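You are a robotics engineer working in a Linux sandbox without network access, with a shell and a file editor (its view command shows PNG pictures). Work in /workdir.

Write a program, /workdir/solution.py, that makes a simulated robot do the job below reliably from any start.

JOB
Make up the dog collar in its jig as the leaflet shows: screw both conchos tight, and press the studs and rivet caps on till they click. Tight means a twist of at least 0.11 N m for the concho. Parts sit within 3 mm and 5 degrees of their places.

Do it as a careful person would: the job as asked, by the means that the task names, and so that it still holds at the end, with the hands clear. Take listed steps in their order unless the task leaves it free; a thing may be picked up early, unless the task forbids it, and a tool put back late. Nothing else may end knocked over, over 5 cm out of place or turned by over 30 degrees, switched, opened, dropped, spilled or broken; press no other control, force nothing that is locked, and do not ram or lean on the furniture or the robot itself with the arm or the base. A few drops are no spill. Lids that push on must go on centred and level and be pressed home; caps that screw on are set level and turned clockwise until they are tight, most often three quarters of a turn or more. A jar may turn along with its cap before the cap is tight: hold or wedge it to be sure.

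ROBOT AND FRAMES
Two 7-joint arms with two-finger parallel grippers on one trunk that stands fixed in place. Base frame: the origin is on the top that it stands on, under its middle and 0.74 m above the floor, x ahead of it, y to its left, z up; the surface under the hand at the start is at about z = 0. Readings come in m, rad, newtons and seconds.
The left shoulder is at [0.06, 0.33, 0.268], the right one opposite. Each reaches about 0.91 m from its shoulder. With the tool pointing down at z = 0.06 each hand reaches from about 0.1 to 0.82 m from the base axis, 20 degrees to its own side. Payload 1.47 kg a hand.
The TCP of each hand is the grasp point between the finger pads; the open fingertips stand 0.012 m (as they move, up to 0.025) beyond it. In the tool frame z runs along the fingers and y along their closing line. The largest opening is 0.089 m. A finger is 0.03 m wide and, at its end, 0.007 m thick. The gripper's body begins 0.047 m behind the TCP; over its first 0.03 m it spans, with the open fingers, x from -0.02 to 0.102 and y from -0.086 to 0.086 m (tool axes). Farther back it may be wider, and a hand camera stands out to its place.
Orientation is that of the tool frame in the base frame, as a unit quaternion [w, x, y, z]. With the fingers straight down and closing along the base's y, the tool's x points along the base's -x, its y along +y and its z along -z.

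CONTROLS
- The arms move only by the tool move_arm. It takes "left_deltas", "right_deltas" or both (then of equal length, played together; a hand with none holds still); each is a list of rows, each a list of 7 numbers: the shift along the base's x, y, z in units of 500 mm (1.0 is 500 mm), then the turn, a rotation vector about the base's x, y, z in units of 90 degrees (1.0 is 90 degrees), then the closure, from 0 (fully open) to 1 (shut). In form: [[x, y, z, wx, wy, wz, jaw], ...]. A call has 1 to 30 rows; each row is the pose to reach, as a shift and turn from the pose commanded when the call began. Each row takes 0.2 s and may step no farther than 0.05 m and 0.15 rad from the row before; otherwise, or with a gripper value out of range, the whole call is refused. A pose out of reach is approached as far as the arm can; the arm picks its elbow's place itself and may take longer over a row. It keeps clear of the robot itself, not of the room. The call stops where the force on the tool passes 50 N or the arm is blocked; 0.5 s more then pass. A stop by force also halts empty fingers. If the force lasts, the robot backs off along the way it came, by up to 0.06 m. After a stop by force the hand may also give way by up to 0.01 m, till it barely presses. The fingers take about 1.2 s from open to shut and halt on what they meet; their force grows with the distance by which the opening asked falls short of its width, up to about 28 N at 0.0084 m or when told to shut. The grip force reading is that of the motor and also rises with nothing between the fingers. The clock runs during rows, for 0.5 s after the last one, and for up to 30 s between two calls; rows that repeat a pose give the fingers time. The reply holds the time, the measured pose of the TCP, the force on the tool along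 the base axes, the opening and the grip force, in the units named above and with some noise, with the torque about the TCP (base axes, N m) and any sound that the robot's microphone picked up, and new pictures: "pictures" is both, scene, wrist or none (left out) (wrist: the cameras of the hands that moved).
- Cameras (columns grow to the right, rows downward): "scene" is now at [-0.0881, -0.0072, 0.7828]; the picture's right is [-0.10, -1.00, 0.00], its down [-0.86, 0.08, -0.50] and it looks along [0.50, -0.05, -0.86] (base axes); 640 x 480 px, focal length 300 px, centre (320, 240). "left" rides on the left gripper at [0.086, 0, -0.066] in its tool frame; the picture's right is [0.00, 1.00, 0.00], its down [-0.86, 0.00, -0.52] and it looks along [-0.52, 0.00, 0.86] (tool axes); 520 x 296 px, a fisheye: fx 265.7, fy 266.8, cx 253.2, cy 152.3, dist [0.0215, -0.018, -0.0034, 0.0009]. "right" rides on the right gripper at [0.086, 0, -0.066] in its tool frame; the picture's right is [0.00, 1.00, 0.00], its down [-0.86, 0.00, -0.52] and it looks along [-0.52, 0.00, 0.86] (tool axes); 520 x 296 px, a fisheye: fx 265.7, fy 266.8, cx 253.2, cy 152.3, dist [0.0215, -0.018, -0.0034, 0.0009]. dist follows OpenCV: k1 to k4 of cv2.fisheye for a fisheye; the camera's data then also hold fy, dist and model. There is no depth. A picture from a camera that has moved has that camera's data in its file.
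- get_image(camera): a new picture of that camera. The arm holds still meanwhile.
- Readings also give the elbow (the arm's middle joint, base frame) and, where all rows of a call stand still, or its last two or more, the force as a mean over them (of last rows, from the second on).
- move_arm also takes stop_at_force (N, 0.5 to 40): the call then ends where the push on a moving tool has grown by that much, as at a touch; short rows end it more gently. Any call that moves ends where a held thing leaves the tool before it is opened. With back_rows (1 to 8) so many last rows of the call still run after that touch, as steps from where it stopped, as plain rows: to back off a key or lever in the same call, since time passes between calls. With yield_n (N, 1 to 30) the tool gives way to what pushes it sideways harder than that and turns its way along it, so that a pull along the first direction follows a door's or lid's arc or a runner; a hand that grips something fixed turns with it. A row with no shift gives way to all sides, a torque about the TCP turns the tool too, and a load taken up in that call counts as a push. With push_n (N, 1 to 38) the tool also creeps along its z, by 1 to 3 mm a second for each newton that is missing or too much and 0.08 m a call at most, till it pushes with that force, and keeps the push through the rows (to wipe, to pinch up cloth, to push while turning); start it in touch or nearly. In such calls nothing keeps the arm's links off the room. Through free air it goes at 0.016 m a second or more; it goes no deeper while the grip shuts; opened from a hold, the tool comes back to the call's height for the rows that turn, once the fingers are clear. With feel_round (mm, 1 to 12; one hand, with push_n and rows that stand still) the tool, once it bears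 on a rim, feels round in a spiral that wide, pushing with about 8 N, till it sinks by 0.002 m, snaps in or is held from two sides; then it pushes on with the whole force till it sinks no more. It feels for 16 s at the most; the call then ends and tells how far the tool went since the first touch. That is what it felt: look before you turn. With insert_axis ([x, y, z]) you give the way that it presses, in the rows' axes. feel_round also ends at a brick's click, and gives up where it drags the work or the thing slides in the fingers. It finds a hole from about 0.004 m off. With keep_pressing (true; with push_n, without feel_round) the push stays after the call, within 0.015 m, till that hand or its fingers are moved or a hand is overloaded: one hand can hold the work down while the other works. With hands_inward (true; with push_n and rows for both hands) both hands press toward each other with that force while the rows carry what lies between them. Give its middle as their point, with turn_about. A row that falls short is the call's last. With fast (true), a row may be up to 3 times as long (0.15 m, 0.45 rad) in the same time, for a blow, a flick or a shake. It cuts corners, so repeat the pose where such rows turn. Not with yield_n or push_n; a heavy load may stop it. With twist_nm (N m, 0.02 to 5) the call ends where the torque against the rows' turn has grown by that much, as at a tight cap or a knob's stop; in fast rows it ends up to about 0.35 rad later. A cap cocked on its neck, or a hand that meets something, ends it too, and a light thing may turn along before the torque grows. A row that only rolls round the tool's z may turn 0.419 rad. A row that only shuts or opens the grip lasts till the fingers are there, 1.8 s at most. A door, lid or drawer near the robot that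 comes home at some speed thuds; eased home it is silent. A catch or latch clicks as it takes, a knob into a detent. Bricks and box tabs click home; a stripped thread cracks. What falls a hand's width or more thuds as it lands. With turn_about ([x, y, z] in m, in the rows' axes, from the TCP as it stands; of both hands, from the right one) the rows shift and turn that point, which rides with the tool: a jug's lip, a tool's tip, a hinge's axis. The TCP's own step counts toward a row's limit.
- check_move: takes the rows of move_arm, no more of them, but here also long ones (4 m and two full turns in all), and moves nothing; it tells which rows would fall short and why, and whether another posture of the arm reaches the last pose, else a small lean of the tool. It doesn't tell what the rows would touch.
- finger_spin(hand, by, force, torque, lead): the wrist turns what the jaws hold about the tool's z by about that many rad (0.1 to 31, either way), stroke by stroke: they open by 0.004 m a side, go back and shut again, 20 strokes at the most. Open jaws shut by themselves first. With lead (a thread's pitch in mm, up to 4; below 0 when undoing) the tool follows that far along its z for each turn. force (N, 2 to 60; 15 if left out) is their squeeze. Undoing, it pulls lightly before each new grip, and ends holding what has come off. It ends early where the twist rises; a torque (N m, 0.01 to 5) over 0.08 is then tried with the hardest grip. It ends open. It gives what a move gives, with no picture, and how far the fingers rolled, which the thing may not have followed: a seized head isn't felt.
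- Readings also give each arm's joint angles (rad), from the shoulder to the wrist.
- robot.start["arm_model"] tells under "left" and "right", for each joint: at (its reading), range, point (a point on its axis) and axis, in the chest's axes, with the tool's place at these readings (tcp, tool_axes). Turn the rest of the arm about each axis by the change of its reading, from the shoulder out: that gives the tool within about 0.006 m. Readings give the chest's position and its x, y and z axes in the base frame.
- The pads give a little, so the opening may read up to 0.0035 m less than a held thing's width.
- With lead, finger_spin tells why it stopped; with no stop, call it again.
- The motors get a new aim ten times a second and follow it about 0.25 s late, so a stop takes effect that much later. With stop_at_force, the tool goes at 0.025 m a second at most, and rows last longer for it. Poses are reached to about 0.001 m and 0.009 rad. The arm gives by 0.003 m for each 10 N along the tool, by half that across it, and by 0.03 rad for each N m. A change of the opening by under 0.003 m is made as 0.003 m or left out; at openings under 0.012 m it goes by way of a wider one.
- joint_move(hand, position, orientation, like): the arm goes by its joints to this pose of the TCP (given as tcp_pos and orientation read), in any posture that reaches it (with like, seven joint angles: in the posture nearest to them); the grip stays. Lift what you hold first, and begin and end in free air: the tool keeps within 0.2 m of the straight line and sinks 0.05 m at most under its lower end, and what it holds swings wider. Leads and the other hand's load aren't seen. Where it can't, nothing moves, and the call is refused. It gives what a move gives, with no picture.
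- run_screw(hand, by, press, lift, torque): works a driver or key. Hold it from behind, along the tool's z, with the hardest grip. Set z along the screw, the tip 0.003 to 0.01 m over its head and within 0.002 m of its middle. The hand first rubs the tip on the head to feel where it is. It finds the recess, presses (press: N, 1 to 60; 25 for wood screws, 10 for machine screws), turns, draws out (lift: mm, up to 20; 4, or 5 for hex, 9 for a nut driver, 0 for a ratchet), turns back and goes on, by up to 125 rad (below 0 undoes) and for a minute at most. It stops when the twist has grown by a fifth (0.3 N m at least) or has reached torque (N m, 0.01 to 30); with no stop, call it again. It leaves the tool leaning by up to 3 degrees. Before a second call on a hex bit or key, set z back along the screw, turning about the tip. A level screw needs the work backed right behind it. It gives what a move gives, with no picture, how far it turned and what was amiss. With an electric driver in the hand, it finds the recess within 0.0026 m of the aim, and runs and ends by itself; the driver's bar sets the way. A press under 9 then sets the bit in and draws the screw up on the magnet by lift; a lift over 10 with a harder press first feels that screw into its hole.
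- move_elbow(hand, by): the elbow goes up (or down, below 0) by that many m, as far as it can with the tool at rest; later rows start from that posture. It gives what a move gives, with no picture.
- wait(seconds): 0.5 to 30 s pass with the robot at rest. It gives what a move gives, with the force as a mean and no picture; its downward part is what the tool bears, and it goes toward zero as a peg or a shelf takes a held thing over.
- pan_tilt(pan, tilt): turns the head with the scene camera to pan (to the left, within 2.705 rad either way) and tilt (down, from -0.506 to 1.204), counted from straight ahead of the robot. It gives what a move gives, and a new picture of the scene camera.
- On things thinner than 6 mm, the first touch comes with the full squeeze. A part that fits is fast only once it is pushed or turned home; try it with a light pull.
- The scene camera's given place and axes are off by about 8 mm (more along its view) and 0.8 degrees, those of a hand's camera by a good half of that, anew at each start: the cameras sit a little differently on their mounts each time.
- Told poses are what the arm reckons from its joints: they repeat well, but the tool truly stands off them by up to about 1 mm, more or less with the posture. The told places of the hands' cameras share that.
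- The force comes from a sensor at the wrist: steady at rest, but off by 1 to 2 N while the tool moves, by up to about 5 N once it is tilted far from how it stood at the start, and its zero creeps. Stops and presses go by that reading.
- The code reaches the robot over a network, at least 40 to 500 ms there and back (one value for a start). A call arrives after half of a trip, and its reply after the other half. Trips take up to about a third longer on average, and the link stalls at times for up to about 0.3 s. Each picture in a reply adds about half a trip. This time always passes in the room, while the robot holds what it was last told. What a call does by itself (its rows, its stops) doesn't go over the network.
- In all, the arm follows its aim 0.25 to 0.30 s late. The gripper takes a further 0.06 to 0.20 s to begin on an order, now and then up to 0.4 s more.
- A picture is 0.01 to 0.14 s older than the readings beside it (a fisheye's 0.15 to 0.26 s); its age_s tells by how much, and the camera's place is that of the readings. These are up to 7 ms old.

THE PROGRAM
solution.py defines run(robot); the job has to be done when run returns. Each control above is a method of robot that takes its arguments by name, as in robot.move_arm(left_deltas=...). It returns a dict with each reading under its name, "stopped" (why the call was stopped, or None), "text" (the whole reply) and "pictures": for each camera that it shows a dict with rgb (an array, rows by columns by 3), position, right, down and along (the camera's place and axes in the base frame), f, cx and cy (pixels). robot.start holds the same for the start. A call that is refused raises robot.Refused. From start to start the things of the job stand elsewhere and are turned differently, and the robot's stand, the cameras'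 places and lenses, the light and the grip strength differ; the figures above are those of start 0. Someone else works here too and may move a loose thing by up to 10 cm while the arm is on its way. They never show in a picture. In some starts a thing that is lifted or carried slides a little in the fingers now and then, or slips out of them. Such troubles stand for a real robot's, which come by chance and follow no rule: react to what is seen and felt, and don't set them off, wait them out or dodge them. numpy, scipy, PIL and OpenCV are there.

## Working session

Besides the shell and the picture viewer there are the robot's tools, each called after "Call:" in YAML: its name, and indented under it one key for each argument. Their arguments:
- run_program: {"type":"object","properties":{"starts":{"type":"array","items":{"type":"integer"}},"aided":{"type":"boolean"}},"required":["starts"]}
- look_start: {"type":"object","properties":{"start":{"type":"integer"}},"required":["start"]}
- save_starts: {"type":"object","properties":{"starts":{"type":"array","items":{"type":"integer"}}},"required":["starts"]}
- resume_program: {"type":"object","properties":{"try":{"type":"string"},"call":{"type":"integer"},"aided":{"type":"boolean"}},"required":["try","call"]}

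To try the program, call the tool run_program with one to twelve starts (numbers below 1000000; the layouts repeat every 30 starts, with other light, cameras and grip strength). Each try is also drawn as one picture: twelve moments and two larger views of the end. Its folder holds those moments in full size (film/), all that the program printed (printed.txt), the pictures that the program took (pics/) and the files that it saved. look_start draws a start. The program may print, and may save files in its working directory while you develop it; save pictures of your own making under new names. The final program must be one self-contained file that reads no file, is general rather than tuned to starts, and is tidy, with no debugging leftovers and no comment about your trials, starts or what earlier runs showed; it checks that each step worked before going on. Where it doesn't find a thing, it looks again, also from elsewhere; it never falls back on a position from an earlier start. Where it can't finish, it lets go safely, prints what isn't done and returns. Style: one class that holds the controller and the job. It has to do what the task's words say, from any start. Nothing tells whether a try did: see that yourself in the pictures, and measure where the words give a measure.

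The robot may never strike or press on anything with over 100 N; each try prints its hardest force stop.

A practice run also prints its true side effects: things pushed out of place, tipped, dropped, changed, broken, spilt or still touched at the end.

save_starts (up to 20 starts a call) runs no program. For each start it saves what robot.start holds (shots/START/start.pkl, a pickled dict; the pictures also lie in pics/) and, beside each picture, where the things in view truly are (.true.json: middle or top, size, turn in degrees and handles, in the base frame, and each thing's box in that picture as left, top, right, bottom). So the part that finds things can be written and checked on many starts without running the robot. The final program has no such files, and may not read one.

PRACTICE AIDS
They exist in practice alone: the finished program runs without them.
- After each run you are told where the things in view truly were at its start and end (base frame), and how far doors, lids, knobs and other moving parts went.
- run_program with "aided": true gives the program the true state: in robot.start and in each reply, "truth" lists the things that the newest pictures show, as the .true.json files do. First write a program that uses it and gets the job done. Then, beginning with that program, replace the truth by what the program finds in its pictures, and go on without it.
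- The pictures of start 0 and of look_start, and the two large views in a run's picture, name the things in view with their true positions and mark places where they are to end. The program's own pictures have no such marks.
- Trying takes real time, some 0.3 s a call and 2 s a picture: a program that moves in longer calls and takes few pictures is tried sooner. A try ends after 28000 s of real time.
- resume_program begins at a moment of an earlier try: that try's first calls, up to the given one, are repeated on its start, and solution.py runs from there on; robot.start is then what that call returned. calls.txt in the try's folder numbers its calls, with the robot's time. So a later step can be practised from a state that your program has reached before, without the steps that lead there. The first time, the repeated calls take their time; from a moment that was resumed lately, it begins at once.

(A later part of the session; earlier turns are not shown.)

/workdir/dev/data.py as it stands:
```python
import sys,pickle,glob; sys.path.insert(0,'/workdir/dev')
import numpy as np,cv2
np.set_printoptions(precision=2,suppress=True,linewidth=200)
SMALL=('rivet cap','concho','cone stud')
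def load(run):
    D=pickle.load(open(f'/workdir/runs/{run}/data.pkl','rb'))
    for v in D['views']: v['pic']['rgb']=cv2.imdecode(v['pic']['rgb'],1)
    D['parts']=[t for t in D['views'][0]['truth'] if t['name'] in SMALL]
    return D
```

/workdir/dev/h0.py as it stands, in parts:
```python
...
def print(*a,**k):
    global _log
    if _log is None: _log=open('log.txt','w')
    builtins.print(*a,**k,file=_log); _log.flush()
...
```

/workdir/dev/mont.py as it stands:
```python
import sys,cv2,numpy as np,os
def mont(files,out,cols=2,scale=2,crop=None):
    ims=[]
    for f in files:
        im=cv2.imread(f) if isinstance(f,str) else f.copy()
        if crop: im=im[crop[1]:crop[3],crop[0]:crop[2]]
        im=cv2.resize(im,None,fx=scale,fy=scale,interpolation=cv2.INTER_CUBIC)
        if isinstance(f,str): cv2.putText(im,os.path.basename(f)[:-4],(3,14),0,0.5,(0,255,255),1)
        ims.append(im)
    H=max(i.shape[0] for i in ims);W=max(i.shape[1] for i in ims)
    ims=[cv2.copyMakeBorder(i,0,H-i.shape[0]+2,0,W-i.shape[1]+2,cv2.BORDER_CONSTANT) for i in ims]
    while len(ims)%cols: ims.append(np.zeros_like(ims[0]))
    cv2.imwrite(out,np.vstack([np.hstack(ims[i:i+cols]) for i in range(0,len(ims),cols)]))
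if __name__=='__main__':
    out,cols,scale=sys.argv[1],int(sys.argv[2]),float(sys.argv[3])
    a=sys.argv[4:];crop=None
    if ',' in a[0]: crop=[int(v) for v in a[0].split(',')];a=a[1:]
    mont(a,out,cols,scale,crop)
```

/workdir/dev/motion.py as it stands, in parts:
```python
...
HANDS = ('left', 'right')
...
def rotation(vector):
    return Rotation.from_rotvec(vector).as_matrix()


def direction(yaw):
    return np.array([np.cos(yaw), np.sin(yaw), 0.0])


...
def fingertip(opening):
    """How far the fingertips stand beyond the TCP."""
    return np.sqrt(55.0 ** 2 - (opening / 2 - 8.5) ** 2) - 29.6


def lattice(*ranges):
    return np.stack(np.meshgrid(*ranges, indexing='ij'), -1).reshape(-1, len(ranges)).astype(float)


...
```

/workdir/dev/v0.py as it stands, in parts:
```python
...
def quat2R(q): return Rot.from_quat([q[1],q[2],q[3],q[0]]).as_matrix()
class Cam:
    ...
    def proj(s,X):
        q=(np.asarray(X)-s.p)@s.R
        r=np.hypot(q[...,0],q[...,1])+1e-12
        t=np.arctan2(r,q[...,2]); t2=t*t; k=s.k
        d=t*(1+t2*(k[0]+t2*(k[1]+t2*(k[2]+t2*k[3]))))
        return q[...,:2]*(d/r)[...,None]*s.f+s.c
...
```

```bash
cd /workdir && cat > /tmp/a.py <<'E'
import sys; sys.path.insert(0,'dev')
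from data import *
from v0 import Cam
import os
np.set_printoptions(precision=5)
D=load('012_start33'); v=D['views'][3]
print({k:x for k,x in v['pic'].items() if k!='rgb'}); print(v['state']['right_tcp_pos'],v['state']['right_orientation'])
print({k:x for k,x in D['views'][0]['pic'].items() if k!='rgb'})
np.set_printoptions(precision=2)
RUNS=['011_start59']+[f'012_start{s}' for s in (30,32,33,34,37,40,42,46,47,51,57,58)]
for run in RUNS:
    D=load(run); c=np.array([t['centre'] for t in D['views'][0]['truth'] if t['name']=='tan face strap'][0])-[0.083,0,0]
    for h,k in (('right',5),('left',0)):
        v=[v for v in D['views'] if v['tag']=='survey' and v['cam']==h][0]; C=Cam(v['pic']); out=[]
        for nm,(x,y,z) in dict(blue=(-10,-10,12),mat=(135,20,0),tan=(83,0,26),dark=(-70,0,16),red=(8,-110 if h=='right' else -110,24)).items():
            uv=C.proj(np.array([c[0]+x/1e3,c[1]+y/1e3,z/1e3])); 
            if not(0<uv[1]<295): continue
            p=cv2.getRectSubPix(v['pic']['rgb'],(5,5),tuple(map(float,uv))).reshape(-1,3).mean(0)
            out.append(f'{nm} {p[1]:3.0f} {np.log(p[0]/p[1]):+.2f} {np.log(p[2]/p[1]):+.2f}')
        print(run[-2:],h[0],' | '.join(out))
E
python3 /tmp/a.py
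```

```text
{'position': array([0.3113, 0.0103, 0.2169]), 'right': array([ 0.9981, -0.0616,  0.0027]), 'down': array([-0.0542, -0.8551,  0.5157]), 'along': array([-0.0294, -0.5149, -0.8568]), 'f': 265.7, 'cx': 253.2, 'cy': 152.3, 'fy': 266.8, 'dist': array([ 0.0215, -0.018 , -0.0034,  0.0009]), 'model': 'fisheye', 'age_s': 0.231}
[0.3047, -0.0754, 0.1494] [0.0, 0.728, 0.685, 0.001]
{'position': array([-0.0922, -0.0001,  0.7788]), 'right': array([-0.0005, -1.    ,  0.    ]), 'down': array([-0.8918,  0.0005, -0.4525]), 'along': array([ 0.4525, -0.0002, -0.8918]), 'f': 300.6, 'cx': 320.0, 'cy': 240.0, 'age_s': 0.024}
59 r blue 105 -0.33 +0.25 | mat 110 -0.18 -0.15 | tan 133 +0.36 -0.58 | dark  51 +0.27 -0.17 | red  75 +0.90 -0.12
59 l blue 101 -0.28 +0.21 | mat  83 -0.12 -0.24 | tan 107 +0.48 -0.74 | dark  59 +0.26 -0.16
30 r blue 106 -0.28 +0.28 | mat 111 -0.13 -0.12 | tan 133 +0.41 -0.55 | dark  54 +0.31 -0.14 | red  80 +0.74 -0.17
30 l blue  78 -0.33 +0.31 | mat  51 -0.20 -0.16 | tan  78 +0.43 -0.61 | dark  46 +0.21 -0.05
32 r blue  89 -0.32 +0.24 | mat  88 -0.19 -0.15 | tan 109 +0.38 -0.57 | dark  47 +0.23 -0.16 | red  63 +0.81 -0.04
32 l blue  84 -0.33 +0.24 | mat  52 -0.19 -0.21 | tan  84 +0.44 -0.67 | dark  48 +0.23 -0.12
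33 r blue  88 -0.30 +0.25 | mat  96 -0.16 -0.16 | tan 110 +0.41 -0.57 | dark  44 +0.28 -0.18 | red  67 +0.90 -0.12
33 l blue  83 -0.31 +0.27 | mat  57 -0.15 -0.20 | tan  86 +0.46 -0.65 | dark  53 +0.22 -0.08
34 r blue 108 -0.31 +0.25 | mat 110 -0.17 -0.15 | tan 120 +0.40 -0.58 | dark  57 +0.27 -0.15 | red  65 +1.00 -0.12
34 l blue  81 -0.29 +0.23 | mat  54 -0.15 -0.22 | tan  74 +0.46 -0.69 | dark  49 +0.26 -0.13
37 r blue  84 -0.32 +0.29 | mat  86 -0.21 -0.10 | tan 103 +0.38 -0.49 | dark  40 +0.22 -0.11 | red  77 +0.16 +0.21
37 l blue  84 -0.29 +0.24 | mat  55 -0.14 -0.18 | tan  90 +0.46 -0.66 | dark  48 +0.22 -0.09
40 r blue 105 -0.33 +0.23 | mat 105 -0.19 -0.16 | tan 122 +0.38 -0.56 | dark  57 +0.23 -0.18 | red  78 +0.84 -0.10
40 l blue  87 -0.29 +0.21 | mat  54 -0.15 -0.22 | tan  86 +0.44 -0.67 | dark  46 +0.26 -0.15
42 r blue 104 -0.34 +0.28 | mat 104 -0.20 -0.11 | tan 127 +0.37 -0.51 | dark  60 +0.21 -0.11 | red  77 +0.86 -0.08
42 l blue  92 -0.34 +0.30 | mat  62 -0.20 -0.13 | tan  89 +0.39 -0.56 | dark  50 +0.19 -0.03
46 r blue  83 -0.21 +0.22 | mat  93 -0.09 -0.20 | tan 107 +0.48 -0.62 | dark  40 +0.36 -0.26 | red  67 +0.88 -0.10
46 l blue  67 -0.26 +0.22 | mat  64 -0.10 -0.26 | tan  79 +0.52 -0.78 | dark  38 +0.29 -0.15
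47 r blue  86 -0.26 +0.18 | mat  98 -0.13 -0.23 | tan 121 +0.42 -0.65 | dark  44 +0.30 -0.24 | red  72 +0.81 -0.24
47 l blue  88 -0.24 +0.16 | mat  77 -0.08 -0.28 | tan 102 +0.51 -0.79 | dark  45 +0.32 -0.21
51 r blue  85 -0.33 +0.23 | mat  85 -0.18 -0.16 | tan 103 +0.38 -0.58 | dark  40 +0.27 -0.18 | red  58 +0.94 -0.14
51 l blue  75 -0.31 +0.25 | mat  49 -0.21 -0.18 | tan  75 +0.41 -0.60 | dark  43 +0.17 -0.14
57 r blue  94 -0.30 +0.24 | mat 102 -0.17 -0.17 | tan 114 +0.40 -0.57 | dark  46 +0.29 -0.18 | red  69 +0.93 -0.10
57 l blue  66 -0.35 +0.26 | mat  54 -0.19 -0.19 | tan  70 +0.46 -0.71 | dark  40 +0.20 -0.10
58 r blue  94 -0.31 +0.24 | mat  92 -0.18 -0.17 | tan 106 +0.40 -0.61 | dark  52 +0.24 -0.16 | red  61 +0.89 -0.09
58 l blue  96 -0.33 +0.24 | mat  58 -0.19 -0.19 | tan  88 +0.41 -0.64 | dark  57 +0.20 -0.09
```

```bash
cd /workdir && cat > /tmp/a.py <<'E'
import sys; sys.path.insert(0,'dev')
from data import *
from v0 import Cam,quat2R,Rot
for run in ['012_start33','012_start58']:
  D=load(run)
  for h in('left','right'):
    O=[];Q=[]
    for v in D['views']:
        if v['cam']==h:
            C=Cam(v['pic']); O.append((C.p0-v['state'][h+'_tcp_pos'])@C.R0*1000); Q.append(Rot.from_matrix(quat2R(v['state'][h+'_orientation']).T@C.R0).as_rotvec())
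    O=np.array(O); Q=np.array(Q)*1000; print(h,O.mean(0),O.std(0),Q.mean(0),Q.std(0)); print(O[:6]-O.mean(0))
import pickle
for s in (0,1,2):
    S=pickle.load(open(f'shots/{s}/start.pkl','rb'))
    for h in('left','right'):
        P=S['pictures'][h]; R=np.array([P['right'],P['down'],P['along']]).T; A=quat2R(S[h+'_orientation']); print(s,h,((P['position']-np.array(S[h+'_tcp_pos']))@A*1000),(A.T@R).round(4).ravel().tolist(),P['f'])
E
python3 /tmp/a.py
```

```text
left [  -0.299   -39.5316 -101.5846] [0.3475 0.3956 0.2635] [-426.0743 -426.579  1527.8857] [0.9289 0.8763 0.9495]
[[ 0.9449 -0.1569  0.1562]
 [ 0.2827 -0.6535 -0.3178]
 [-0.4272  0.1082 -0.0947]
 [ 0.7168  0.509   0.2626]
 [-0.3474 -0.0479 -0.2874]
 [-0.2543 -0.4078  0.1608]]
right [   0.1273  -38.8981 -102.2912] [0.8853 0.8823 0.5484] [-426.0634 -425.476  1527.8191] [1.3928 0.9507 0.8346]
[[-1.2614 -0.2409 -0.4857]
 [-0.0033 -1.7092 -0.8096]
 [ 1.3658  0.0713  0.1415]
 [-0.4468  1.0641  0.4355]
 [ 1.4128  0.0017 -0.1156]
 [ 1.1     0.1204  0.1394]]
left [   0.1189  -39.3697 -101.4566] [0.3363 0.2785 0.2048] [-426.4967 -425.3061 1528.3149] [1.1536 1.1161 0.8207]
[[-0.1477 -0.6291 -0.4066]
 [-0.7586  0.0258  0.0625]
 [ 0.1156  0.1437  0.0883]
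 [ 0.3446 -0.6232 -0.3102]
 [ 0.2268  0.0995  0.132 ]
 [-0.0714  0.1374  0.2213]]
right [   0.0135  -39.6526 -101.8619] [0.6685 0.416  0.275 ] [-425.6846 -426.0402 1528.1395] [0.9606 1.0188 0.9305]
[[ 1.0138  0.1815  0.1097]
 [-0.0494 -0.5451 -0.2335]
 [-1.0441  0.4657  0.3343]
 [ 0.1405  0.9781  0.5446]
 [ 0.1959 -0.3763 -0.2146]
 [ 0.174  -0.3866 -0.342 ]]
0 left [ 86.8  -0.5 -66.4] [0.0009, -0.8558, -0.5173, 1.0, 0.0003, 0.0012, -0.0009, -0.5173, 0.8558] 265.7
0 right [ 87.2988  -0.6746 -66.9   ] [0.0005, -0.8555, -0.5177, 1.0, 0.0004, 0.0004, -0.0002, -0.5177, 0.8555] 265.7
1 left [ 86.7      0.0734 -66.6   ] [-0.0, -0.8559, -0.5172, 1.0, 0.0005, -0.0007, 0.0008, -0.5172, 0.8559] 265.7
1 right [ 87.3994   0.3748 -67.1   ] [0.0002, -0.8557, -0.5174, 1.0, 0.0005, -0.0005, 0.0007, -0.5174, 0.8557] 265.7
2 left [ 86.8008  -0.3264 -66.5   ] [0.0002, -0.8562, -0.5166, 1.0, 0.0001, 0.0001, 0.0, -0.5166, 0.8562] 265.7
2 right [ 87.601   -0.4248 -67.5   ] [-0.001, -0.8561, -0.5168, 1.0, -0.0007, -0.0006, 0.0002, -0.5168, 0.8561] 265.7
```

```bash
cd /workdir && cat > /tmp/a.py <<'E'
import sys; sys.path.insert(0,'dev')
from data import *
from mont import mont
D=load('012_start30'); V=D['views']
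S=[v['pic']['rgb'][...,::-1] for v in V if v['tag']=='survey']
mont([S[0],S[2],S[5],S[6]],'view/a.png',2,1.85)
import pickle
R=pickle.load(open('runs/007_start18/rec.pkl','rb')); print(type(R),len(R)); print(R[0] if not isinstance(R,dict) else R.keys()) if 0 else None
E
python3 /tmp/a.py; cat dev/rec.py; ls runs/007_start18/pics | tr '\n' ' '
```

```text
<class 'tuple'> 3
import pickle, time, numpy as np
class Rec:
    """dev only: records every call and reply"""
    def __init__(s,r):
        s._r=r; s.start=r.start; s.Refused=r.Refused; s.f=open('rec.pkl','wb'); s.n=0; s.truth=r.start.get('truth')
        pickle.dump(('start',{},r.start),s.f)
    def __getattr__(s,name):
        fn=getattr(s._r,name)
        def call(**kw):
            try: o=fn(**kw)
            except s.Refused as e:
                pickle.dump((name,kw,{'refused':str(e)}),s.f); s.f.flush(); raise
            s.n+=1
            if o.get('truth'): s.truth=o['truth']
            pickle.dump((name,kw,o),s.f); s.f.flush()
            return o
        return call
def load(path):
    out=[]
    with open(path,'rb') as f:
        while True:
            try: out.append(pickle.load(f))
            except EOFError: return out
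000_left.json 000_left.png 000_right.json 000_right.png 000_scene.json 000_scene.png 006_right.json 006_right.png 008_right.json 008_right.png 010_right.json 010_right.png 014_right.json 014_right.png 024_right.json 024_right.png 027_right.json 027_right.png 031_right.json 031_right.png 033_right.json 033_right.png 035_right.json 035_right.png 039_right.json 039_right.png 046_right.json 046_right.png 050_right.json 050_right.png 054_right.json 054_right.png 056_right.json 056_right.png 058_right.json 058_right.png 062_right.json 062_right.png 069_right.json 069_right.png 073_right.json 073_right.png 076_right.json 076_right.png 079_right.json 079_right.png 081_right.json 081_right.png 084_right.json 084_right.png 092_right.json 092_right.png 095_right.json 095_right.png 099_right.json 099_right.png 101_right.json 101_right.png 103_right.json 103_right.png 107_right.json 107_right.png 114_right.json 114_right.png 117_right.json 117_right.png 120_right.json 120_right.png 
```

View /workdir/view/a.png

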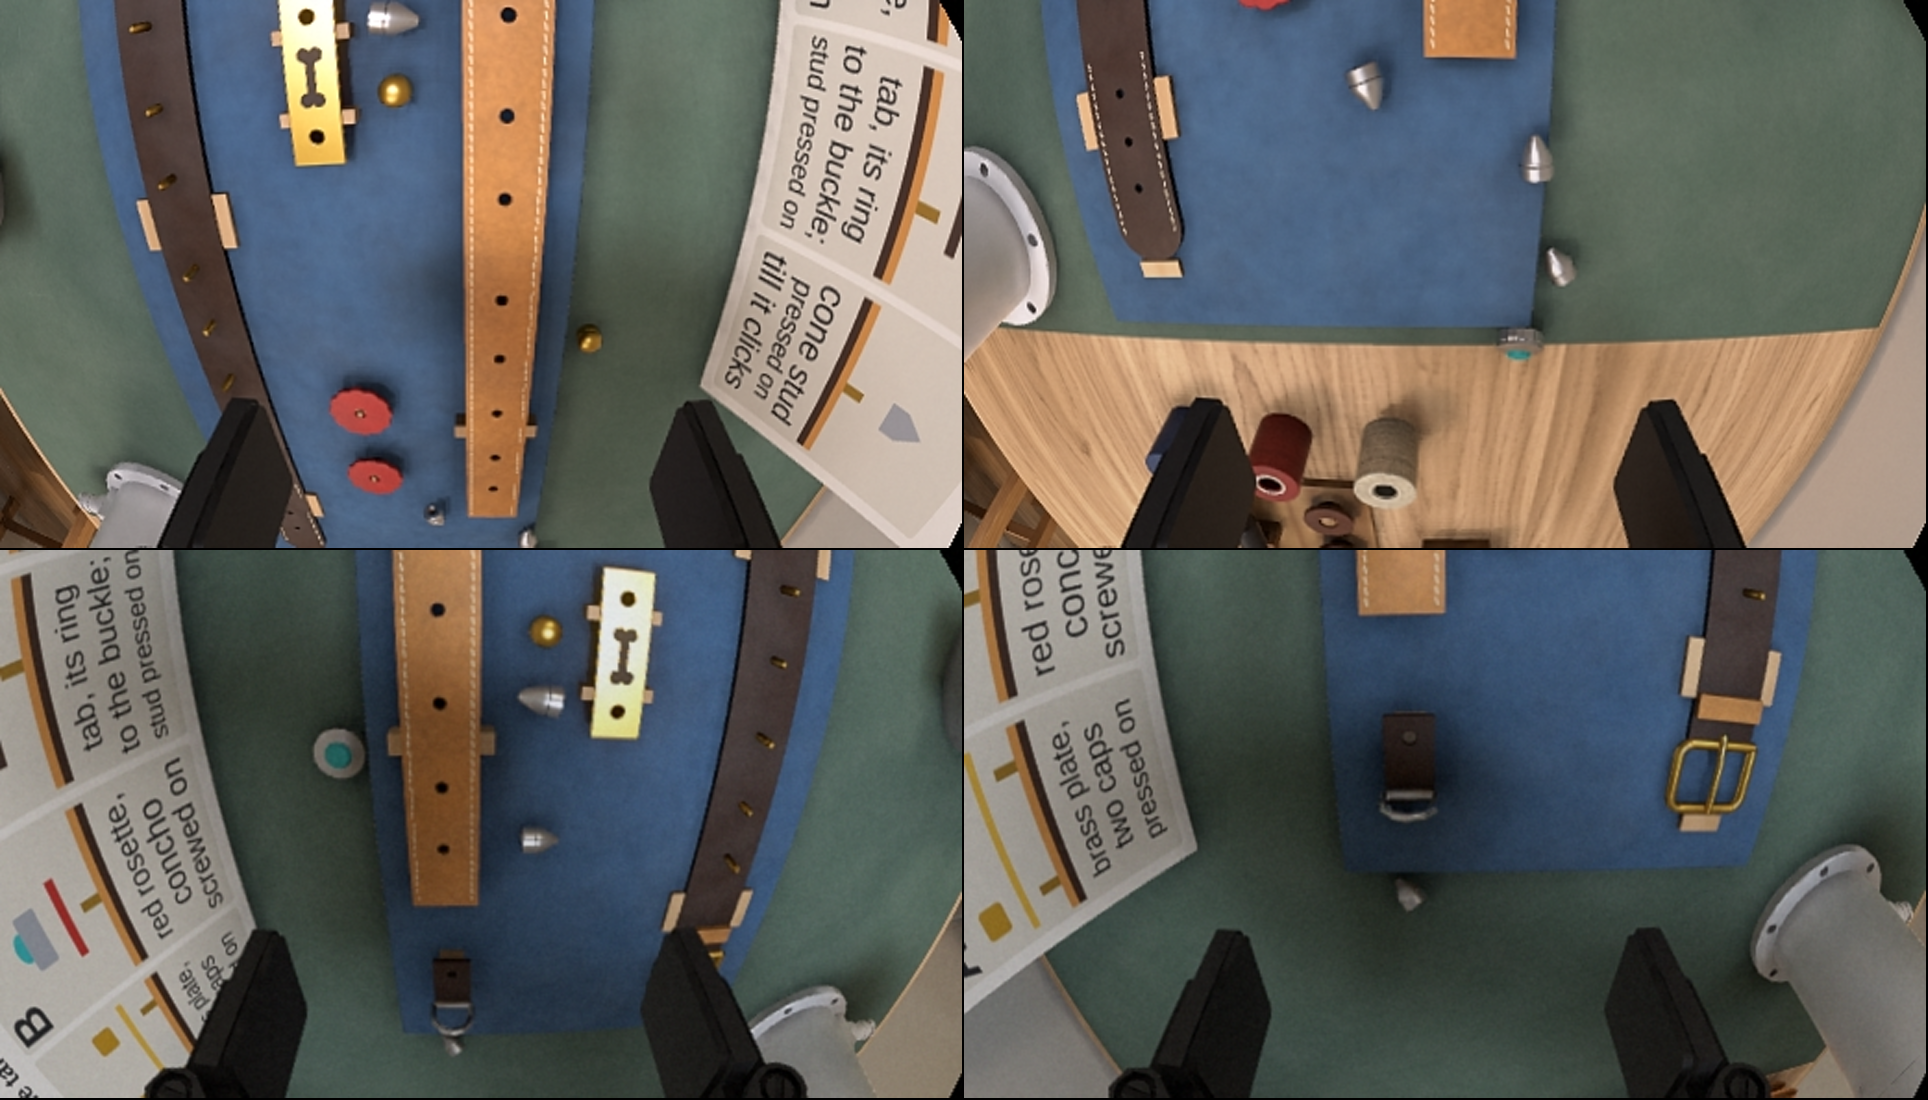

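```bash
cd /workdir && cat > dev/vision.py <<'E'
from types import SimpleNamespace
from motion import *

CAMERA_OFFSET = np.array([0.0, -39.4, -101.6])
CAMERA_AXES = np.array([[0, 1, 0], [-0.8559, 0, -0.5172], [-0.5172, 0, 0.8559]]).T
BOARD_TOP = 12.0
HOLES = np.array([166, 134, 96, 58, 24, -24, -58, -96, -134, -166.0])
TINTS = {'board': (-0.3, 0.24, 0.16), 'mat': (-0.16, -0.18, 0.1), 'paper': (0.06, -0.08, 0.1),
         'strap': (0.43, -0.62, 0.16), 'brass': (0.25, -1.1, 0.4), 'rosette': (0.88, -0.12, 0.3),
         'tab': (0.27, -0.16, 0.14), 'turquoise': (-0.8, -0.05, 0.3), 'steel': (0.08, -0.05, 0.11)}
MIXES = {'bright': (1, 0, 0), 'dark': (0, -0.5, -0.5), 'red': (1, -1, 0), 'blue': (0, -1, 1)}


def polyline(corners, z, step):
    """Short segments (n, 2, 3) along a line through corners."""
    points = [np.linspace(a, b, int(np.ceil(np.hypot(*np.subtract(b, a)) / step)) + 1)
              for a, b in zip(corners, corners[1:])]
    pairs = np.vstack([np.stack([run[:-1], run[1:]], 1) for run in points])
    return np.insert(pairs, 2, z, axis=2)


def rectangle(x, y, half_x, half_y, z, step=6.0):
    return polyline(np.array([[1, 1], [-1, 1], [-1, -1], [1, -1], [1, 1]]) * [half_x, half_y] + [x, y], z, step)


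def circle(x, y, radius, z, count=12):
    angles = np.linspace(0, 2 * np.pi, count + 1)
    radius /= np.cos(np.pi / count)
    return polyline(np.c_[x + radius * np.cos(angles), y + radius * np.sin(angles)], z, np.inf if 0 else 1e9)


def hole(y, radius=2.75):
    return circle(0, y, radius, 0, 8)[:, ::-1]


def placed(points, poses):
    """Points of a flat model at a stack of poses (x, y, z, yaw)."""
    poses = np.asarray(poses, float).reshape(np.shape(poses)[:-1] + (1,) * (np.ndim(points) - 1) + (4,))
    x, y, z = np.moveaxis(np.asarray(points, float), -1, 0)
    cos, sin = np.cos(poses[..., 3]), np.sin(poses[..., 3])
    return np.stack([x * cos - y * sin, x * sin + y * cos, z + 0 * cos], -1) + poses[..., :3]


def project(view, points):
    """Pixels of base-frame points, as complex numbers."""
    x, y, z = np.moveaxis(((points - view.origin) @ view.axes).astype(np.float32), -1, 0)
    radius = np.hypot(x, y) + 1e-6
    angle = np.arctan2(radius, z)
    if view.dist is None:
        bent = np.tan(np.minimum(angle, 1.5))
    else:
        bent = angle * np.polyval(view.dist, np.minimum(angle * angle, 2.5))
    return (x * bent / radius * view.fx + view.cx) + 1j * (y * bent / radius * view.fy + view.cy)


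def sample(image, pixels):
    """The image at these pixels; zero outside it."""
    flat = np.resize(pixels.astype(np.complex64), (-(-pixels.size // 1024), 1024))
    values = cv2.remap(image, flat.view(np.float32).reshape(-1, 1024, 2), None, cv2.INTER_LINEAR)
    return values.reshape(-1, *image.shape[2:])[:pixels.size].reshape(pixels.shape + image.shape[2:])


def smooth(image, blur):
    return cv2.GaussianBlur(image, (0, 0), blur)


def chroma(rgb):
    return np.log((rgb[..., [0, 2]] + 2) / (rgb[..., [1]] + 2))


def likeness(rgb, tint):
    """From 0 to 1: how close colours are to a tint."""
    *centre, spread = TINTS[tint]
    return np.exp(-np.sum((chroma(rgb) - np.float32(centre)) ** 2, -1) / (2 * spread ** 2))


def edges(view, tone, blur):
    """Edges at twice the picture's size, evened out in contrast, with the clear area as third plane.

    With a tone they are its gradient; without one, colour edges of either sign, their angle doubled.
    """
    if (tone, blur) not in view.cache:
        rgb = cv2.resize(view.rgb, None, fx=2, fy=2, interpolation=cv2.INTER_CUBIC).clip(0)
        if tone in TINTS:
            planes = 100 * likeness(smooth(rgb, 2), tone)[..., None]
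        elif tone:
            planes = rgb @ np.float32(MIXES[tone])[:, None]
        else:
            planes = rgb @ np.float32([[0.33, CH, 0], [0.33, -CH, CH], [0.33, 0, -CH]])
        planes = smooth(planes, 2 * blur)
        slope = (cv2.Sobel(planes, -1, 1, 0) + 1j * cv2.Sobel(planes, -1, 0, 1)) * (blur + 0.6) / 4
        if not tone:
            slope = np.sum(slope ** 2, -1)
            slope /= np.sqrt(np.abs(slope)) + 1e-6
        level = np.sqrt(smooth(np.abs(slope) ** 2, 4 + 2 * blur)) + FLOOR + 0.02 * smooth(rgb[..., 1], 8)
        clear = cv2.resize(view.clear, None, fx=2, fy=2)
        slope *= clear / level
        view.cache[tone, blur] = np.dstack([slope.real, slope.imag, clear])
    return view.cache[tone, blur]
CH=1.0; FLOOR=1.0

def match(view, segments, weights, tone, blur):
    """How much edge a view shows along segments (..., n, 2, 3), and how much of them it can see."""
    ends = project(view, segments)
    along = ends[..., 1] - ends[..., 0]
    across = -1j * along / (np.abs(along) + 1e-6)
    across = across if tone else across ** 2
    found = sample(edges(view, tone, blur), ends.sum(-1) + 0.5 + 0.5j)
    response = found[..., 0] * across.real + found[..., 1] * across.imag
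    return np.sum(weights * response, -1), np.sum(weights * found[..., 2], -1)


def climb(score, start, spread, rounds=12, count=120):
    """The parameters near start that score best, by a cross-entropy search."""
    random = np.random.default_rng(0)
    middle, shape = np.array(start, float), np.diag(spread)
    weights = np.log(count // 5 + 0.5) - np.log(np.arange(count // 5) + 1)
    weights /= weights.sum()
    for _ in range(rounds):
        steps = random.standard_normal((count, len(shape))) @ shape
        best = steps[np.argsort(-score(middle + steps))[:len(weights)]]
        middle += weights @ best
        shape = np.linalg.qr(np.vstack([0.3 * shape, np.sqrt(weights)[:, None] * best]), 'r')
    return middle


def make_view(picture, hand=None, tcp=None, opening=None):
    left, _, right = np.linalg.svd(np.array([picture['right'], picture['down'], picture['along']]).T)
    view = SimpleNamespace(
        hand=hand, rgb=picture['rgb'].astype(np.float32), cache={}, axes=left @ right,
        origin=np.array(picture['position']) * 1000, clear=np.ones(picture['rgb'].shape[:2], np.float32),
        fx=picture['f'], fy=picture.get('fy', picture['f']), cx=picture['cx'], cy=picture['cy'],
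        dist=np.float32([*picture['dist'][::-1], 1]) if 'dist' in picture else None)
    if hand:
        view.tcp, view.tool, view.opening = tcp, view.axes @ CAMERA_AXES.T, opening
        aim_view(view, np.zeros(6))
    return view


def aim_view(view, mount):
    """Place a hand's view by the error of its camera's mount, and blank out the fingers."""
    told = view.tool @ CAMERA_AXES
    view.origin, view.axes = view.tcp + told @ (CAMERA_OFFSET + mount[:3]), told @ rotation(mount[3:])
    end, half = fingertip(view.opening), view.opening / 2
    finger = np.vstack([lattice([-16, 16], [half - 1, half + 9], [end + 1]),
                        lattice([-16, 16], [half - 1, half + 24], [end - 42])])
    view.clear[:], view.cache = 1, {}
    for side in (1, -1):
        pixels = project(view, view.tcp + (finger * [1, side, 1]) @ view.tool.T)
        cv2.fillConvexPoly(view.clear, cv2.convexHull(np.c_[pixels.real, pixels.imag].round().astype(np.int32)), 0)
    view.clear[:] = cv2.erode(view.clear, np.ones((3, 3)), borderValue=0)
E
cat > dev/dv.py <<'E'
"""dev helpers"""
from data import *
from vision import *
import vision
from mont import mont
RUNS=['011_start59']+[f'012_start{s}' for s in (30,32,33,34,37,40,42,46,47,51,57,58)]
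def mv(v):
    h=v['cam']
    if h=='scene': w=make_view(v['pic'])
    else: w=make_view(v['pic'],h,np.array(v['state'][h+'_tcp_pos'])*1000,v['state'][h+'_width']*1000)
    w.tag=v['tag']; w.truth=v['truth']; return w
def board_truth(D): return np.r_[np.array([t['centre'] for t in D['views'][0]['truth'] if t['name']=='tan face strap'][0][:2])*1000-[83,0],0,0]
def draw(view,segs=None,w=None,scale=2,im=None,col=(0,255,255),mask=True):
    if im is None:
        im=cv2.resize(view.rgb[...,::-1].clip(0,255).astype(np.uint8),None,fx=scale,fy=scale,interpolation=cv2.INTER_CUBIC)
        if mask:
            cs,_=cv2.findContours(cv2.resize(view.clear,None,fx=scale,fy=scale).round().astype(np.uint8),cv2.RETR_LIST,cv2.CHAIN_APPROX_NONE); cv2.drawContours(im,cs,-1,(0,0,255),1)
    if segs is not None:
        e=(project(view,segs)+0.5+0.5j)*scale-0.5-0.5j
        for k,(a,b) in enumerate(e):
            if w is None or w[k]>0.01:
                if abs(a)<5000 and abs(b)<5000: cv2.line(im,(int(a.real*16),int(a.imag*16)),(int(b.real*16),int(b.imag*16)),col,1,cv2.LINE_AA,4)
    return im
E
cat > /tmp/a.py <<'E'
import sys,time; sys.path.insert(0,'dev')
from dv import *
from dv import mv
STRAP=np.vstack([rectangle(0,0,16.5,200,0,12)]+[hole(y) for y in HOLES])
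PLATE=np.vstack([rectangle(0,0,11,36,0)]+[hole(y) for y in (24,-24)])
BLOCKS=np.vstack([rectangle(x,y,4,14,16,4) for x in (-93.5,-46.5) for y in (12,217,-213)])
M=np.vstack([BLOCKS,placed(STRAP,[83,0,25.5,0]),placed(PLATE,[8,75,23,0])])
def calibrate(views,board):
    shifts=[]
    G=lattice(np.arange(-28,29,2.),np.arange(-28,29,2.),[-8,-4,0,4,8],[0])
    for v in views:
        m=M[np.linalg.norm(placed(M[:,0],board)-v.origin,axis=1)<260]
        f=lambda P:match(v,placed(m,board+P),1.0,'bright',1.5)[0]
        k=np.argmax(f(G)); p=climb(f,G[k],[2,2,3,0.01],8); shifts.append(p)
    shifts=np.array(shifts)
    A=np.vstack([np.c_[-v.axes,np.eye(3)[:,:2]] for v in views]); x=np.linalg.lstsq(A,shifts[:,:3].ravel(),rcond=None)[0]
    x=np.r_[x[:3],0,0,0,x[3:],shifts[:,3].mean()]
    def f(X,blur):
        seg=placed(M,board+np.insert(X[:,6:],2,0,axis=1)); R=rotation(X[:,3:6]); s=0
        for v in views:
            loc=(((seg-v.origin)@v.axes).reshape(len(X),-1,3)-X[:,None,:3])@R
            s=s+match(v,(loc@v.axes.T+v.origin).reshape(seg.shape),1.0,'bright',blur)[0]
        return s
    x=climb(lambda X:f(X,1.5),x,[1.5]*3+[.01]*3+[1.5,1.5,.005],15)
    x=climb(lambda X:f(X,0.5),x,[.5]*3+[.003]*3+[.3,.3,.002],22)
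    return x,f(x[None],0.5)[0]
CAL={}
rng=np.random.default_rng(1)
for run in RUNS:
    D=load(run); b=board_truth(D)
    for h in HANDS:
        views=[mv(v) for v in D['views'] if v['tag']=='cal' and v['cam']==h]
        t=time.time(); e=np.r_[rng.uniform(-15,15,2),0,rng.uniform(-.015,.015)]
        x,s=calibrate(views,b+e); x[6:]+=e[[0,1,3]]
        print(run[-2:],h[0],x[:3],(x[3:6]*1000).round(1),x[6:8],(x[8]*1000).round(1),'%.0f %.1fs'%(s,time.time()-t)); CAL[run,h]=x
pickle.dump(CAL,open('dev/cal.pkl','wb'))
ims=[]
for v in views: aim_view(v,x[:6]); ims.append(draw(v,placed(M,b+np.insert(x[6:],2,0)),scale=1.8))
mont(ims,'view/a.png',2,1)
E
python3 /tmp/a.py
```

```text
59 l [-0.81 -2.51  4.68] [-0.3 -1.6  0.2] [-0.2   0.14] 3.0 1502 1.9s
59 r [ 0.88 -2.69 12.74] [4.4 4.9 4.8] [2.14 1.35] -16.5 1517 1.7s
30 l [-1.05 -0.86 -4.12] [2.4 0.5 4.4] [-0.02  0.52] -1.6 1430 1.8s
30 r [ 0.96 -3.18  5.39] [  1.1 -11.4  -7.6] [-0.71 -0.63] 9.7 1650 1.7s
32 l [-0.75  3.1  12.39] [-4.5 -2.2  0.7] [0.01 0.2 ] 1.1 1402 1.8s
32 r [-0.44  0.69 -5.57] [ 0.9 -6.2 -2.9] [-0.13  0.38] 2.5 1534 1.8s
33 l [1.18 2.61 0.8 ] [-1.5 -8.6 -3.9] [-0.08 -0.44] 1.7 1373 1.8s
33 r [ 1.92  2.41 -0.75] [ 4.3 -2.6  2.7] [ 0.69 -0.48] -4.3 1404 1.7s
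34 l [-4.23 -0.74 -2.3 ] [-4.3  8.9  9.9] [0.61 0.14] -0.7 1454 1.7s
34 r [ 2.14 -0.84  5.58] [ 4.  -8.4  0.2] [-0.03  0.16] -9.1 1552 1.8s
37 l [-0.02  2.94  1.35] [-1.3 -6.1 -1.5] [0.42 0.03] -3.1 1272 1.8s
37 r [-0.42  5.05 -0.43] [-3.3 -6.5 -3.6] [-0.43 -0.48] -0.3 1417 1.7s
40 l [-0.73 -0.8  10.  ] [-5.6  4.3  5.1] [0.15 1.14] 0.8 1264 1.8s
40 r [3.07 2.56 6.18] [-3.   2.2  4.7] [ 0.51 -0.16] -2.2 1336 1.8s
42 l [-1.76 -2.24  0.41] [-8.4 -1.7 -0.2] [0.23 1.17] 5.3 1232 1.8s
42 r [ 1.13 -2.52 -3.43] [1.7 2.  2. ] [0.29 0.64] -3.8 1473 1.8s
46 l [-1.11 -1.16 -8.2 ] [-13.   -8.4  -6.2] [0.02 0.31] -0.4 1490 1.8s
46 r [3.19 3.97 5.94] [-1.3 -1.6 -0.6] [ 0.35 -0.22] 6.4 1478 1.8s
47 l [-0.85 -0.2  10.74] [ 5.1 -3.7  1.9] [-0.71 -0.05] -4.1 1572 1.8s
47 r [-0.95 -0.64 -2.63] [ 7.9 -1.4  3.3] [0.13 0.07] -6.3 1510 1.8s
51 l [ 4.16 -4.44 -4.83] [-4.3  6.5  2.5] [ 0.37 -0.02] 6.6 1380 1.8s
51 r [ 4.33 -3.26  4.79] [-8.  -4.2 -2.3] [-0.18  0.22] 0.8 1487 1.7s
57 l [ 4.13 -0.2  -3.68] [-8.1  2.   2.5] [ 0.14 -0.03] -0.6 1480 1.8s
57 r [1.72 1.91 4.1 ] [-0.4  2.6  4. ] [-0.05  0.42] 0.9 1339 1.7s
58 l [-1.68  3.31  4.06] [ 0.9 -2.8 -0. ] [ 0.27 -0.19] 3.8 1410 1.6s
58 r [  3.62  -0.95 -10.5 ] [2.3 2.6 3.9] [0.35 0.17] -0.5 1336 1.7s
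```

View /workdir/view/a.png

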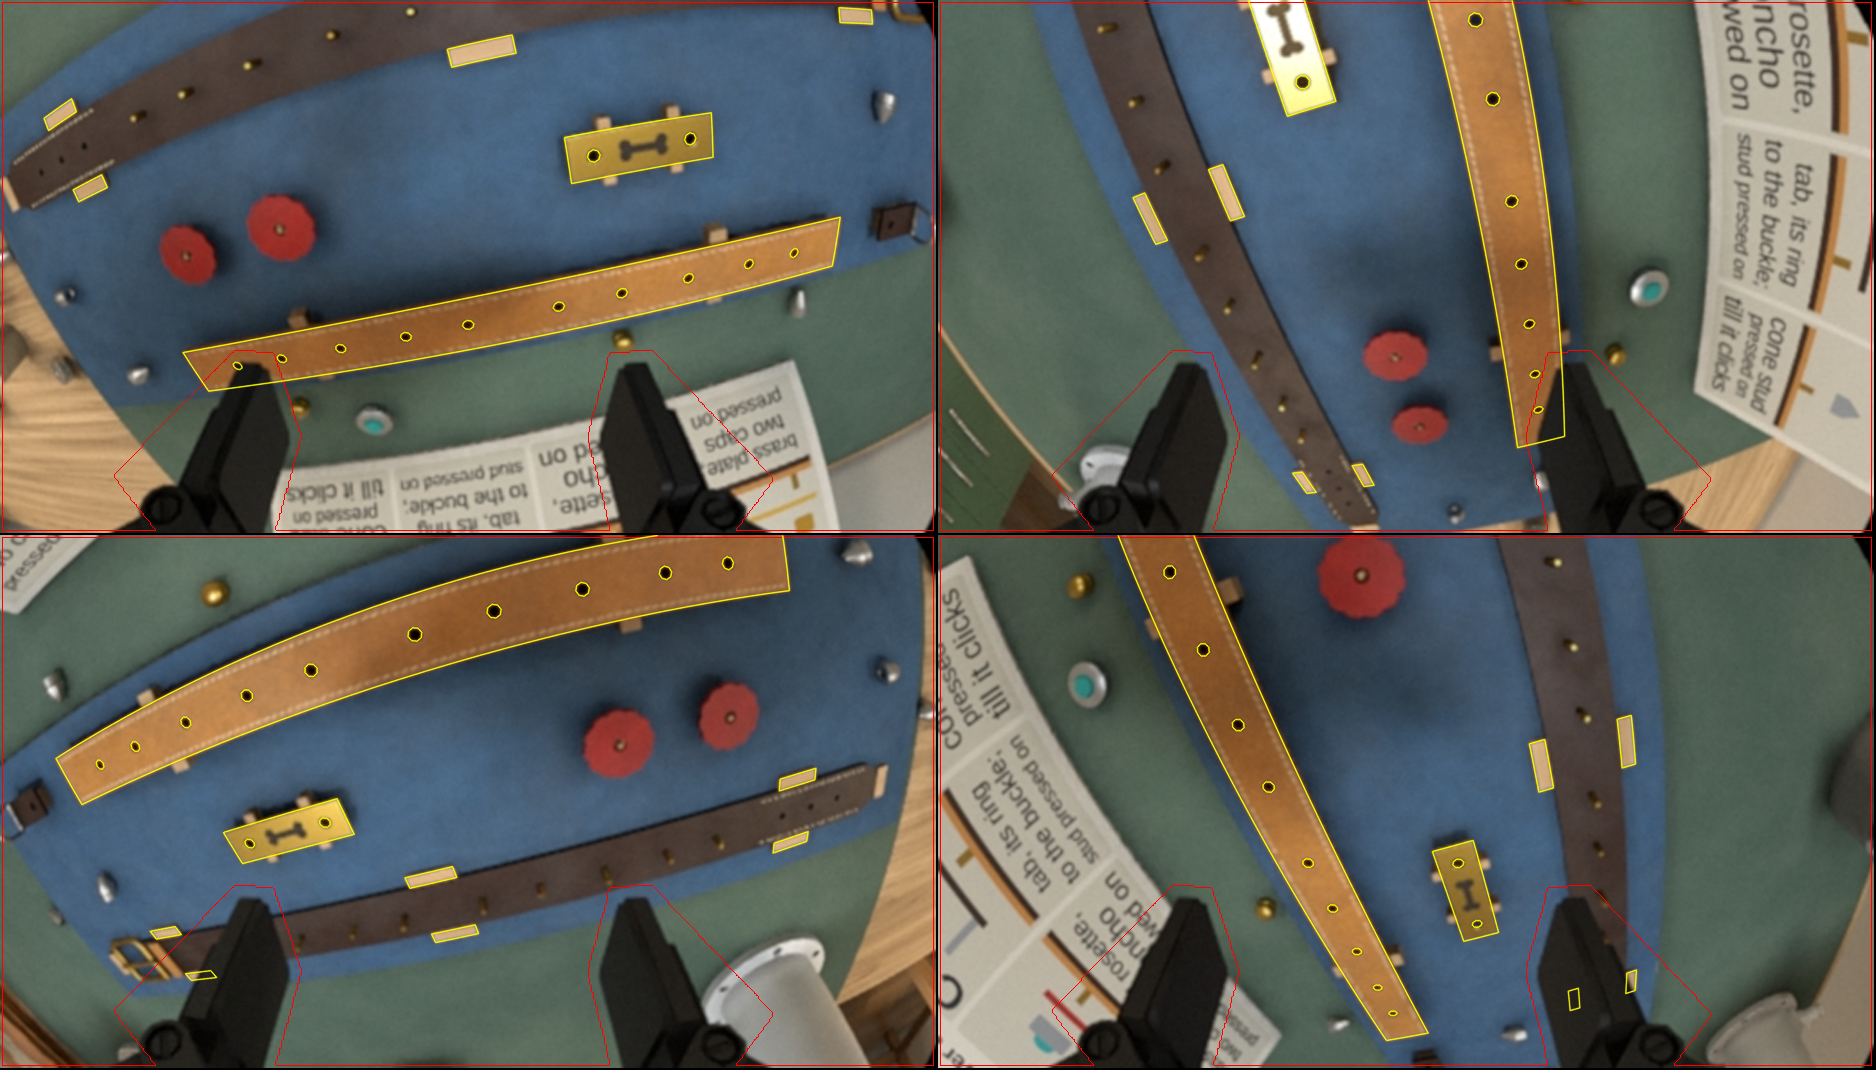

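```bash
cd /workdir && cat >> dev/vision.py <<'E'


# Turned parts: (height from the middle, radius, how plainly that ring shows against the part itself).
PROFILES = {
    'stud': [(-9, 3, 0.7), (-9, 7, 0.7), (-2.5, 7, 0.3), (9, 1.5, 0.7)],
    'cap': [(-6, 3, 0.7), (-6, 6.5, 0.7), (0, 6.5, 0.3), (3.6, 5.2, 0), (5.7, 2.2, 0)],
    'concho': [(-7, 3, 0.7), (-7, 12.5, 0.7), (1, 12.5, 0.7), (4, 6.5, 1), (6.6, 3, 0)],
    'spool': [(-22, 18.5, 0), (22, 18.5, 1), (22, 7, 1)]}


def unit(vectors):
    return vectors / (np.linalg.norm(vectors, axis=-1, keepdims=True) + 1e-9)


def contour(kind, centres, axes, eye, count=16):
    """Segments and weights of the outline and rings that a stack of turned parts show to an eye."""
    height, radius, crease = np.array(PROFILES[kind], float).T
    outward = unit(np.c_[np.r_[-1, -np.diff(radius), 1], np.r_[0, np.diff(height), 0]])
    sight = unit(eye - centres)
    cos = np.sum(sight * axes, -1)[:, None]
    sin = np.sqrt(1 - cos ** 2) + 1e-6
    near = (sight - cos * axes) / sin
    frames = np.stack([near, np.cross(axes, near), axes], 1)
    angles = np.linspace(0, 2 * np.pi, 2 * count + 1)
    rings = np.stack(np.broadcast_arrays(np.outer(radius, np.cos(angles[::2])) / np.cos(np.pi / count),
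                                         np.outer(radius, np.sin(angles[::2])) / np.cos(np.pi / count),
                                         height[:, None]), -1)
    rings = np.stack([rings[:, :-1], rings[:, 1:]], 2).reshape(-1, 2, 3)
    facing = np.clip(0.5 + 6 * ((cos * outward[:, 0])[..., None]
                                + (sin * outward[:, 1])[..., None] * np.cos(angles[1::2])), 0, 1)
    below, above = facing[:, :-1], facing[:, 1:]
    shown = np.abs(below - above) + below * above * crease[:, None]
    grazing = -cos * outward[1:-1, 0] / (sin * outward[1:-1, 1] + 1e-6)
    turn = np.arccos(np.clip(grazing, -1, 1))[..., None, None, None] * np.array([1, -1])[:, None, None]
    shares = np.array([[0, 1], [1, 2], [2, 3]]) / 3
    r, h = (value[:-1, None, None, None] + np.diff(value)[:, None, None, None] * shares for value in (radius, height))
    limbs = np.stack(np.broadcast_arrays(r * np.cos(turn), r * np.sin(turn), h), -1).reshape(len(cos), -1, 2, 3)
    local = np.concatenate([np.broadcast_to(rings, (len(cos), *rings.shape)), limbs], 1)
    steps = local[:, :, 1] - local[:, :, 0]
    lengths = np.hypot(steps[..., 1], steps[..., 0] * cos - steps[..., 2] * sin)
    weights = np.c_[shown.reshape(len(cos), -1), np.repeat(np.abs(grazing) < 1, 6, 1)] * lengths
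    return (local.reshape(len(cos), -1, 3) @ frames + centres[:, None]).reshape(local.shape), weights


def extent(kind, axes, toward):
    """How far a turned part reaches from its middle in a direction."""
    height, radius, _ = np.array(PROFILES[kind], float).T
    cos = np.sum(axes * toward, -1)[..., None]
    return np.max(height * cos + radius * np.sqrt(np.maximum(1 - cos ** 2, 0)), -1)


def tilted(tilt, yaw):
    return np.stack(np.broadcast_arrays(np.sin(tilt) * np.cos(yaw), np.sin(tilt) * np.sin(yaw), np.cos(tilt)), -1)
E
cat > dev/cal.py <<'E'
import sys,time; sys.path.insert(0,'dev')
from dv import *
STRAP=np.vstack([rectangle(0,0,16.5,200,0,12)]+[hole(y) for y in HOLES])
PLATE=np.vstack([rectangle(0,0,11,36,0)]+[hole(y) for y in (24,-24)])
BLOCKS=np.vstack([rectangle(x,y,4,14,16,4) for x in (-93.5,-46.5) for y in (12,217,-213)])
M=np.vstack([BLOCKS,placed(STRAP,[83,0,25.5,0]),placed(PLATE,[8,75,23,0])])
def calibrate(views,board):
    shifts=[]
    G=lattice(np.arange(-28,29,2.),np.arange(-28,29,2.),[-8,-4,0,4,8],[0])
    for v in views[:4]:
        m=M[np.linalg.norm(placed(M[:,0],board)-v.origin,axis=1)<260]
        f=lambda P:match(v,placed(m,board+P),1.0,'bright',1.5)[0]
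        k=np.argmax(f(G)); p=climb(f,G[k],[2,2,3,0.01],8); shifts.append(p)
    shifts=np.array(shifts)
    A=np.vstack([np.c_[-v.axes,np.eye(3)[:,:2]] for v in views[:4]]); x=np.linalg.lstsq(A,shifts[:,:3].ravel(),rcond=None)[0]
    x=np.r_[x[:3],0,0,0,x[3:],shifts[:,3].mean()]
    def f(X,blur):
        seg=placed(M,board+np.insert(X[:,6:],2,0,axis=1)); R=rotation(X[:,3:6]); s=0
        for v in views:
            loc=(((seg-v.origin)@v.axes).reshape(len(X),-1,3)-X[:,None,:3])@R
            s=s+match(v,(loc@v.axes.T+v.origin).reshape(seg.shape),1.0,'bright',blur)[0]
        return s
    x=climb(lambda X:f(X,1.5),x,[1.5]*3+[.01]*3+[1.5,1.5,.005],20)
    x=climb(lambda X:f(X,0.5),x,[.5]*3+[.003]*3+[.3,.3,.002],25)
    return x,f(x[None],0.5)[0]
CAL={}
rng=np.random.default_rng(1)
for run in RUNS:
    D=load(run); b=board_truth(D)
    for h in HANDS:
        views=[mv(v) for v in D['views'] if v['tag'] in('cal','survey') and v['cam']==h][:7]
        t=time.time(); e=np.r_[rng.uniform(-15,15,2),0,rng.uniform(-.015,.015)]
        x,s=calibrate(views,b+e); x[6:]+=e[[0,1,3]]
        print(run[-2:],h[0],x[:3],(x[3:6]*1000).round(1),x[6:8],(x[8]*1000).round(1),'%.0f %.1fs'%(s,time.time()-t)); CAL[run,h]=x
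pickle.dump(CAL,open('dev/cal.pkl','wb'))
E
python3 dev/cal.py
```

```text
59 l [-0.53 -2.5   4.64] [-0.2 -2.9  2.4] [-0.21  0.26] 0.5 2109 3.0s
59 r [-0.29 -2.68 12.63] [  4.8  12.7 -10.9] [1.8 0.8] 1.4 2006 2.9s
30 l [-1.35 -0.74 -4.04] [3.  1.7 2.8] [-0.03  0.46] 0.5 2072 3.0s
30 r [ 1.91 -3.16  5.45] [  1.1 -17.    1.9] [-0.52 -0.3 ] -1.5 2217 3.0s
32 l [-0.64  3.22 12.42] [-3.9 -2.7  1. ] [0.01 0.19] 0.6 2014 3.0s
32 r [-0.23  0.72 -5.64] [ 1.  -7.  -2.4] [-0.14  0.38] 1.6 2078 2.9s
33 l [1.37 2.53 0.67] [-1.5 -9.7 -1.5] [-0.09 -0.21] -1.2 1946 2.8s
33 r [ 1.71  2.47 -0.83] [ 4.5 -1.2 -0.7] [ 0.62 -0.58] -0.8 1902 3.0s
34 l [-4.49 -0.87 -2.45] [-4.8 10.5  8.4] [0.69 0.19] 1.2 2028 3.1s
34 r [ 1.25 -0.9   5.53] [ 3.8 -3.2 -8.5] [-0.22 -0.13] 0.8 2080 3.1s
37 l [-0.36  2.86  1.33] [-1.8 -4.1 -4. ] [ 0.49 -0.08] 0.1 1855 3.0s
37 r [-0.4   5.17 -0.39] [-2.8 -6.4 -3.6] [-0.47 -0.49] -0.4 1929 2.9s
40 l [-0.67 -0.64 10.06] [-4.8  4.3  3.4] [0.19 1.11] 2.6 1800 2.9s
40 r [3.24 2.6  6.13] [-2.7  1.5  4.8] [ 0.51 -0.23] -2.6 1830 3.0s
42 l [-1.68 -2.03  0.43] [-7.6 -2.7  3. ] [0.17 1.16] 2.2 1775 2.9s
42 r [ 0.78 -2.43 -3.48] [ 2.1  4.2 -2.6] [0.2  0.47] 1.2 2030 3.0s
46 l [-1.26 -1.11 -8.26] [-12.8  -7.3  -7.5] [0.11 0.31] 1.1 2107 2.9s
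46 r [3.88 4.19 5.94] [-0.4 -5.8  5.4] [ 0.48 -0.04] -1.0 1987 3.0s
47 l [-1.12 -0.01 10.75] [ 6.1 -2.3 -0.1] [-0.68 -0.07] -1.6 2172 3.0s
47 r [-1.36 -0.68 -2.66] [ 7.9  1.  -0.7] [ 0.03 -0.14] -1.7 2027 3.0s
51 l [ 4.77 -4.4  -4.86] [-4.1  3.3  8. ] [0.28 0.17] 0.2 2023 3.0s
51 r [ 4.68 -2.98  4.71] [-7.1 -5.7 -1.2] [-0.19  0.33] -1.2 1984 2.9s
57 l [ 3.98 -0.18 -3.76] [-8.   2.9  1.8] [0.18 0.01] 0.4 2074 3.0s
57 r [1.67 1.86 4.08] [-0.5  3.   2.9] [-0.08  0.36] 2.0 1797 3.0s
58 l [-1.46  3.45  4.01] [ 1.6 -4.2  2.8] [ 0.21 -0.05] 0.4 2017 3.0s
58 r [  3.6   -0.98 -10.56] [2.2 2.9 2.7] [0.33 0.13] 0.7 1851 3.0s
```

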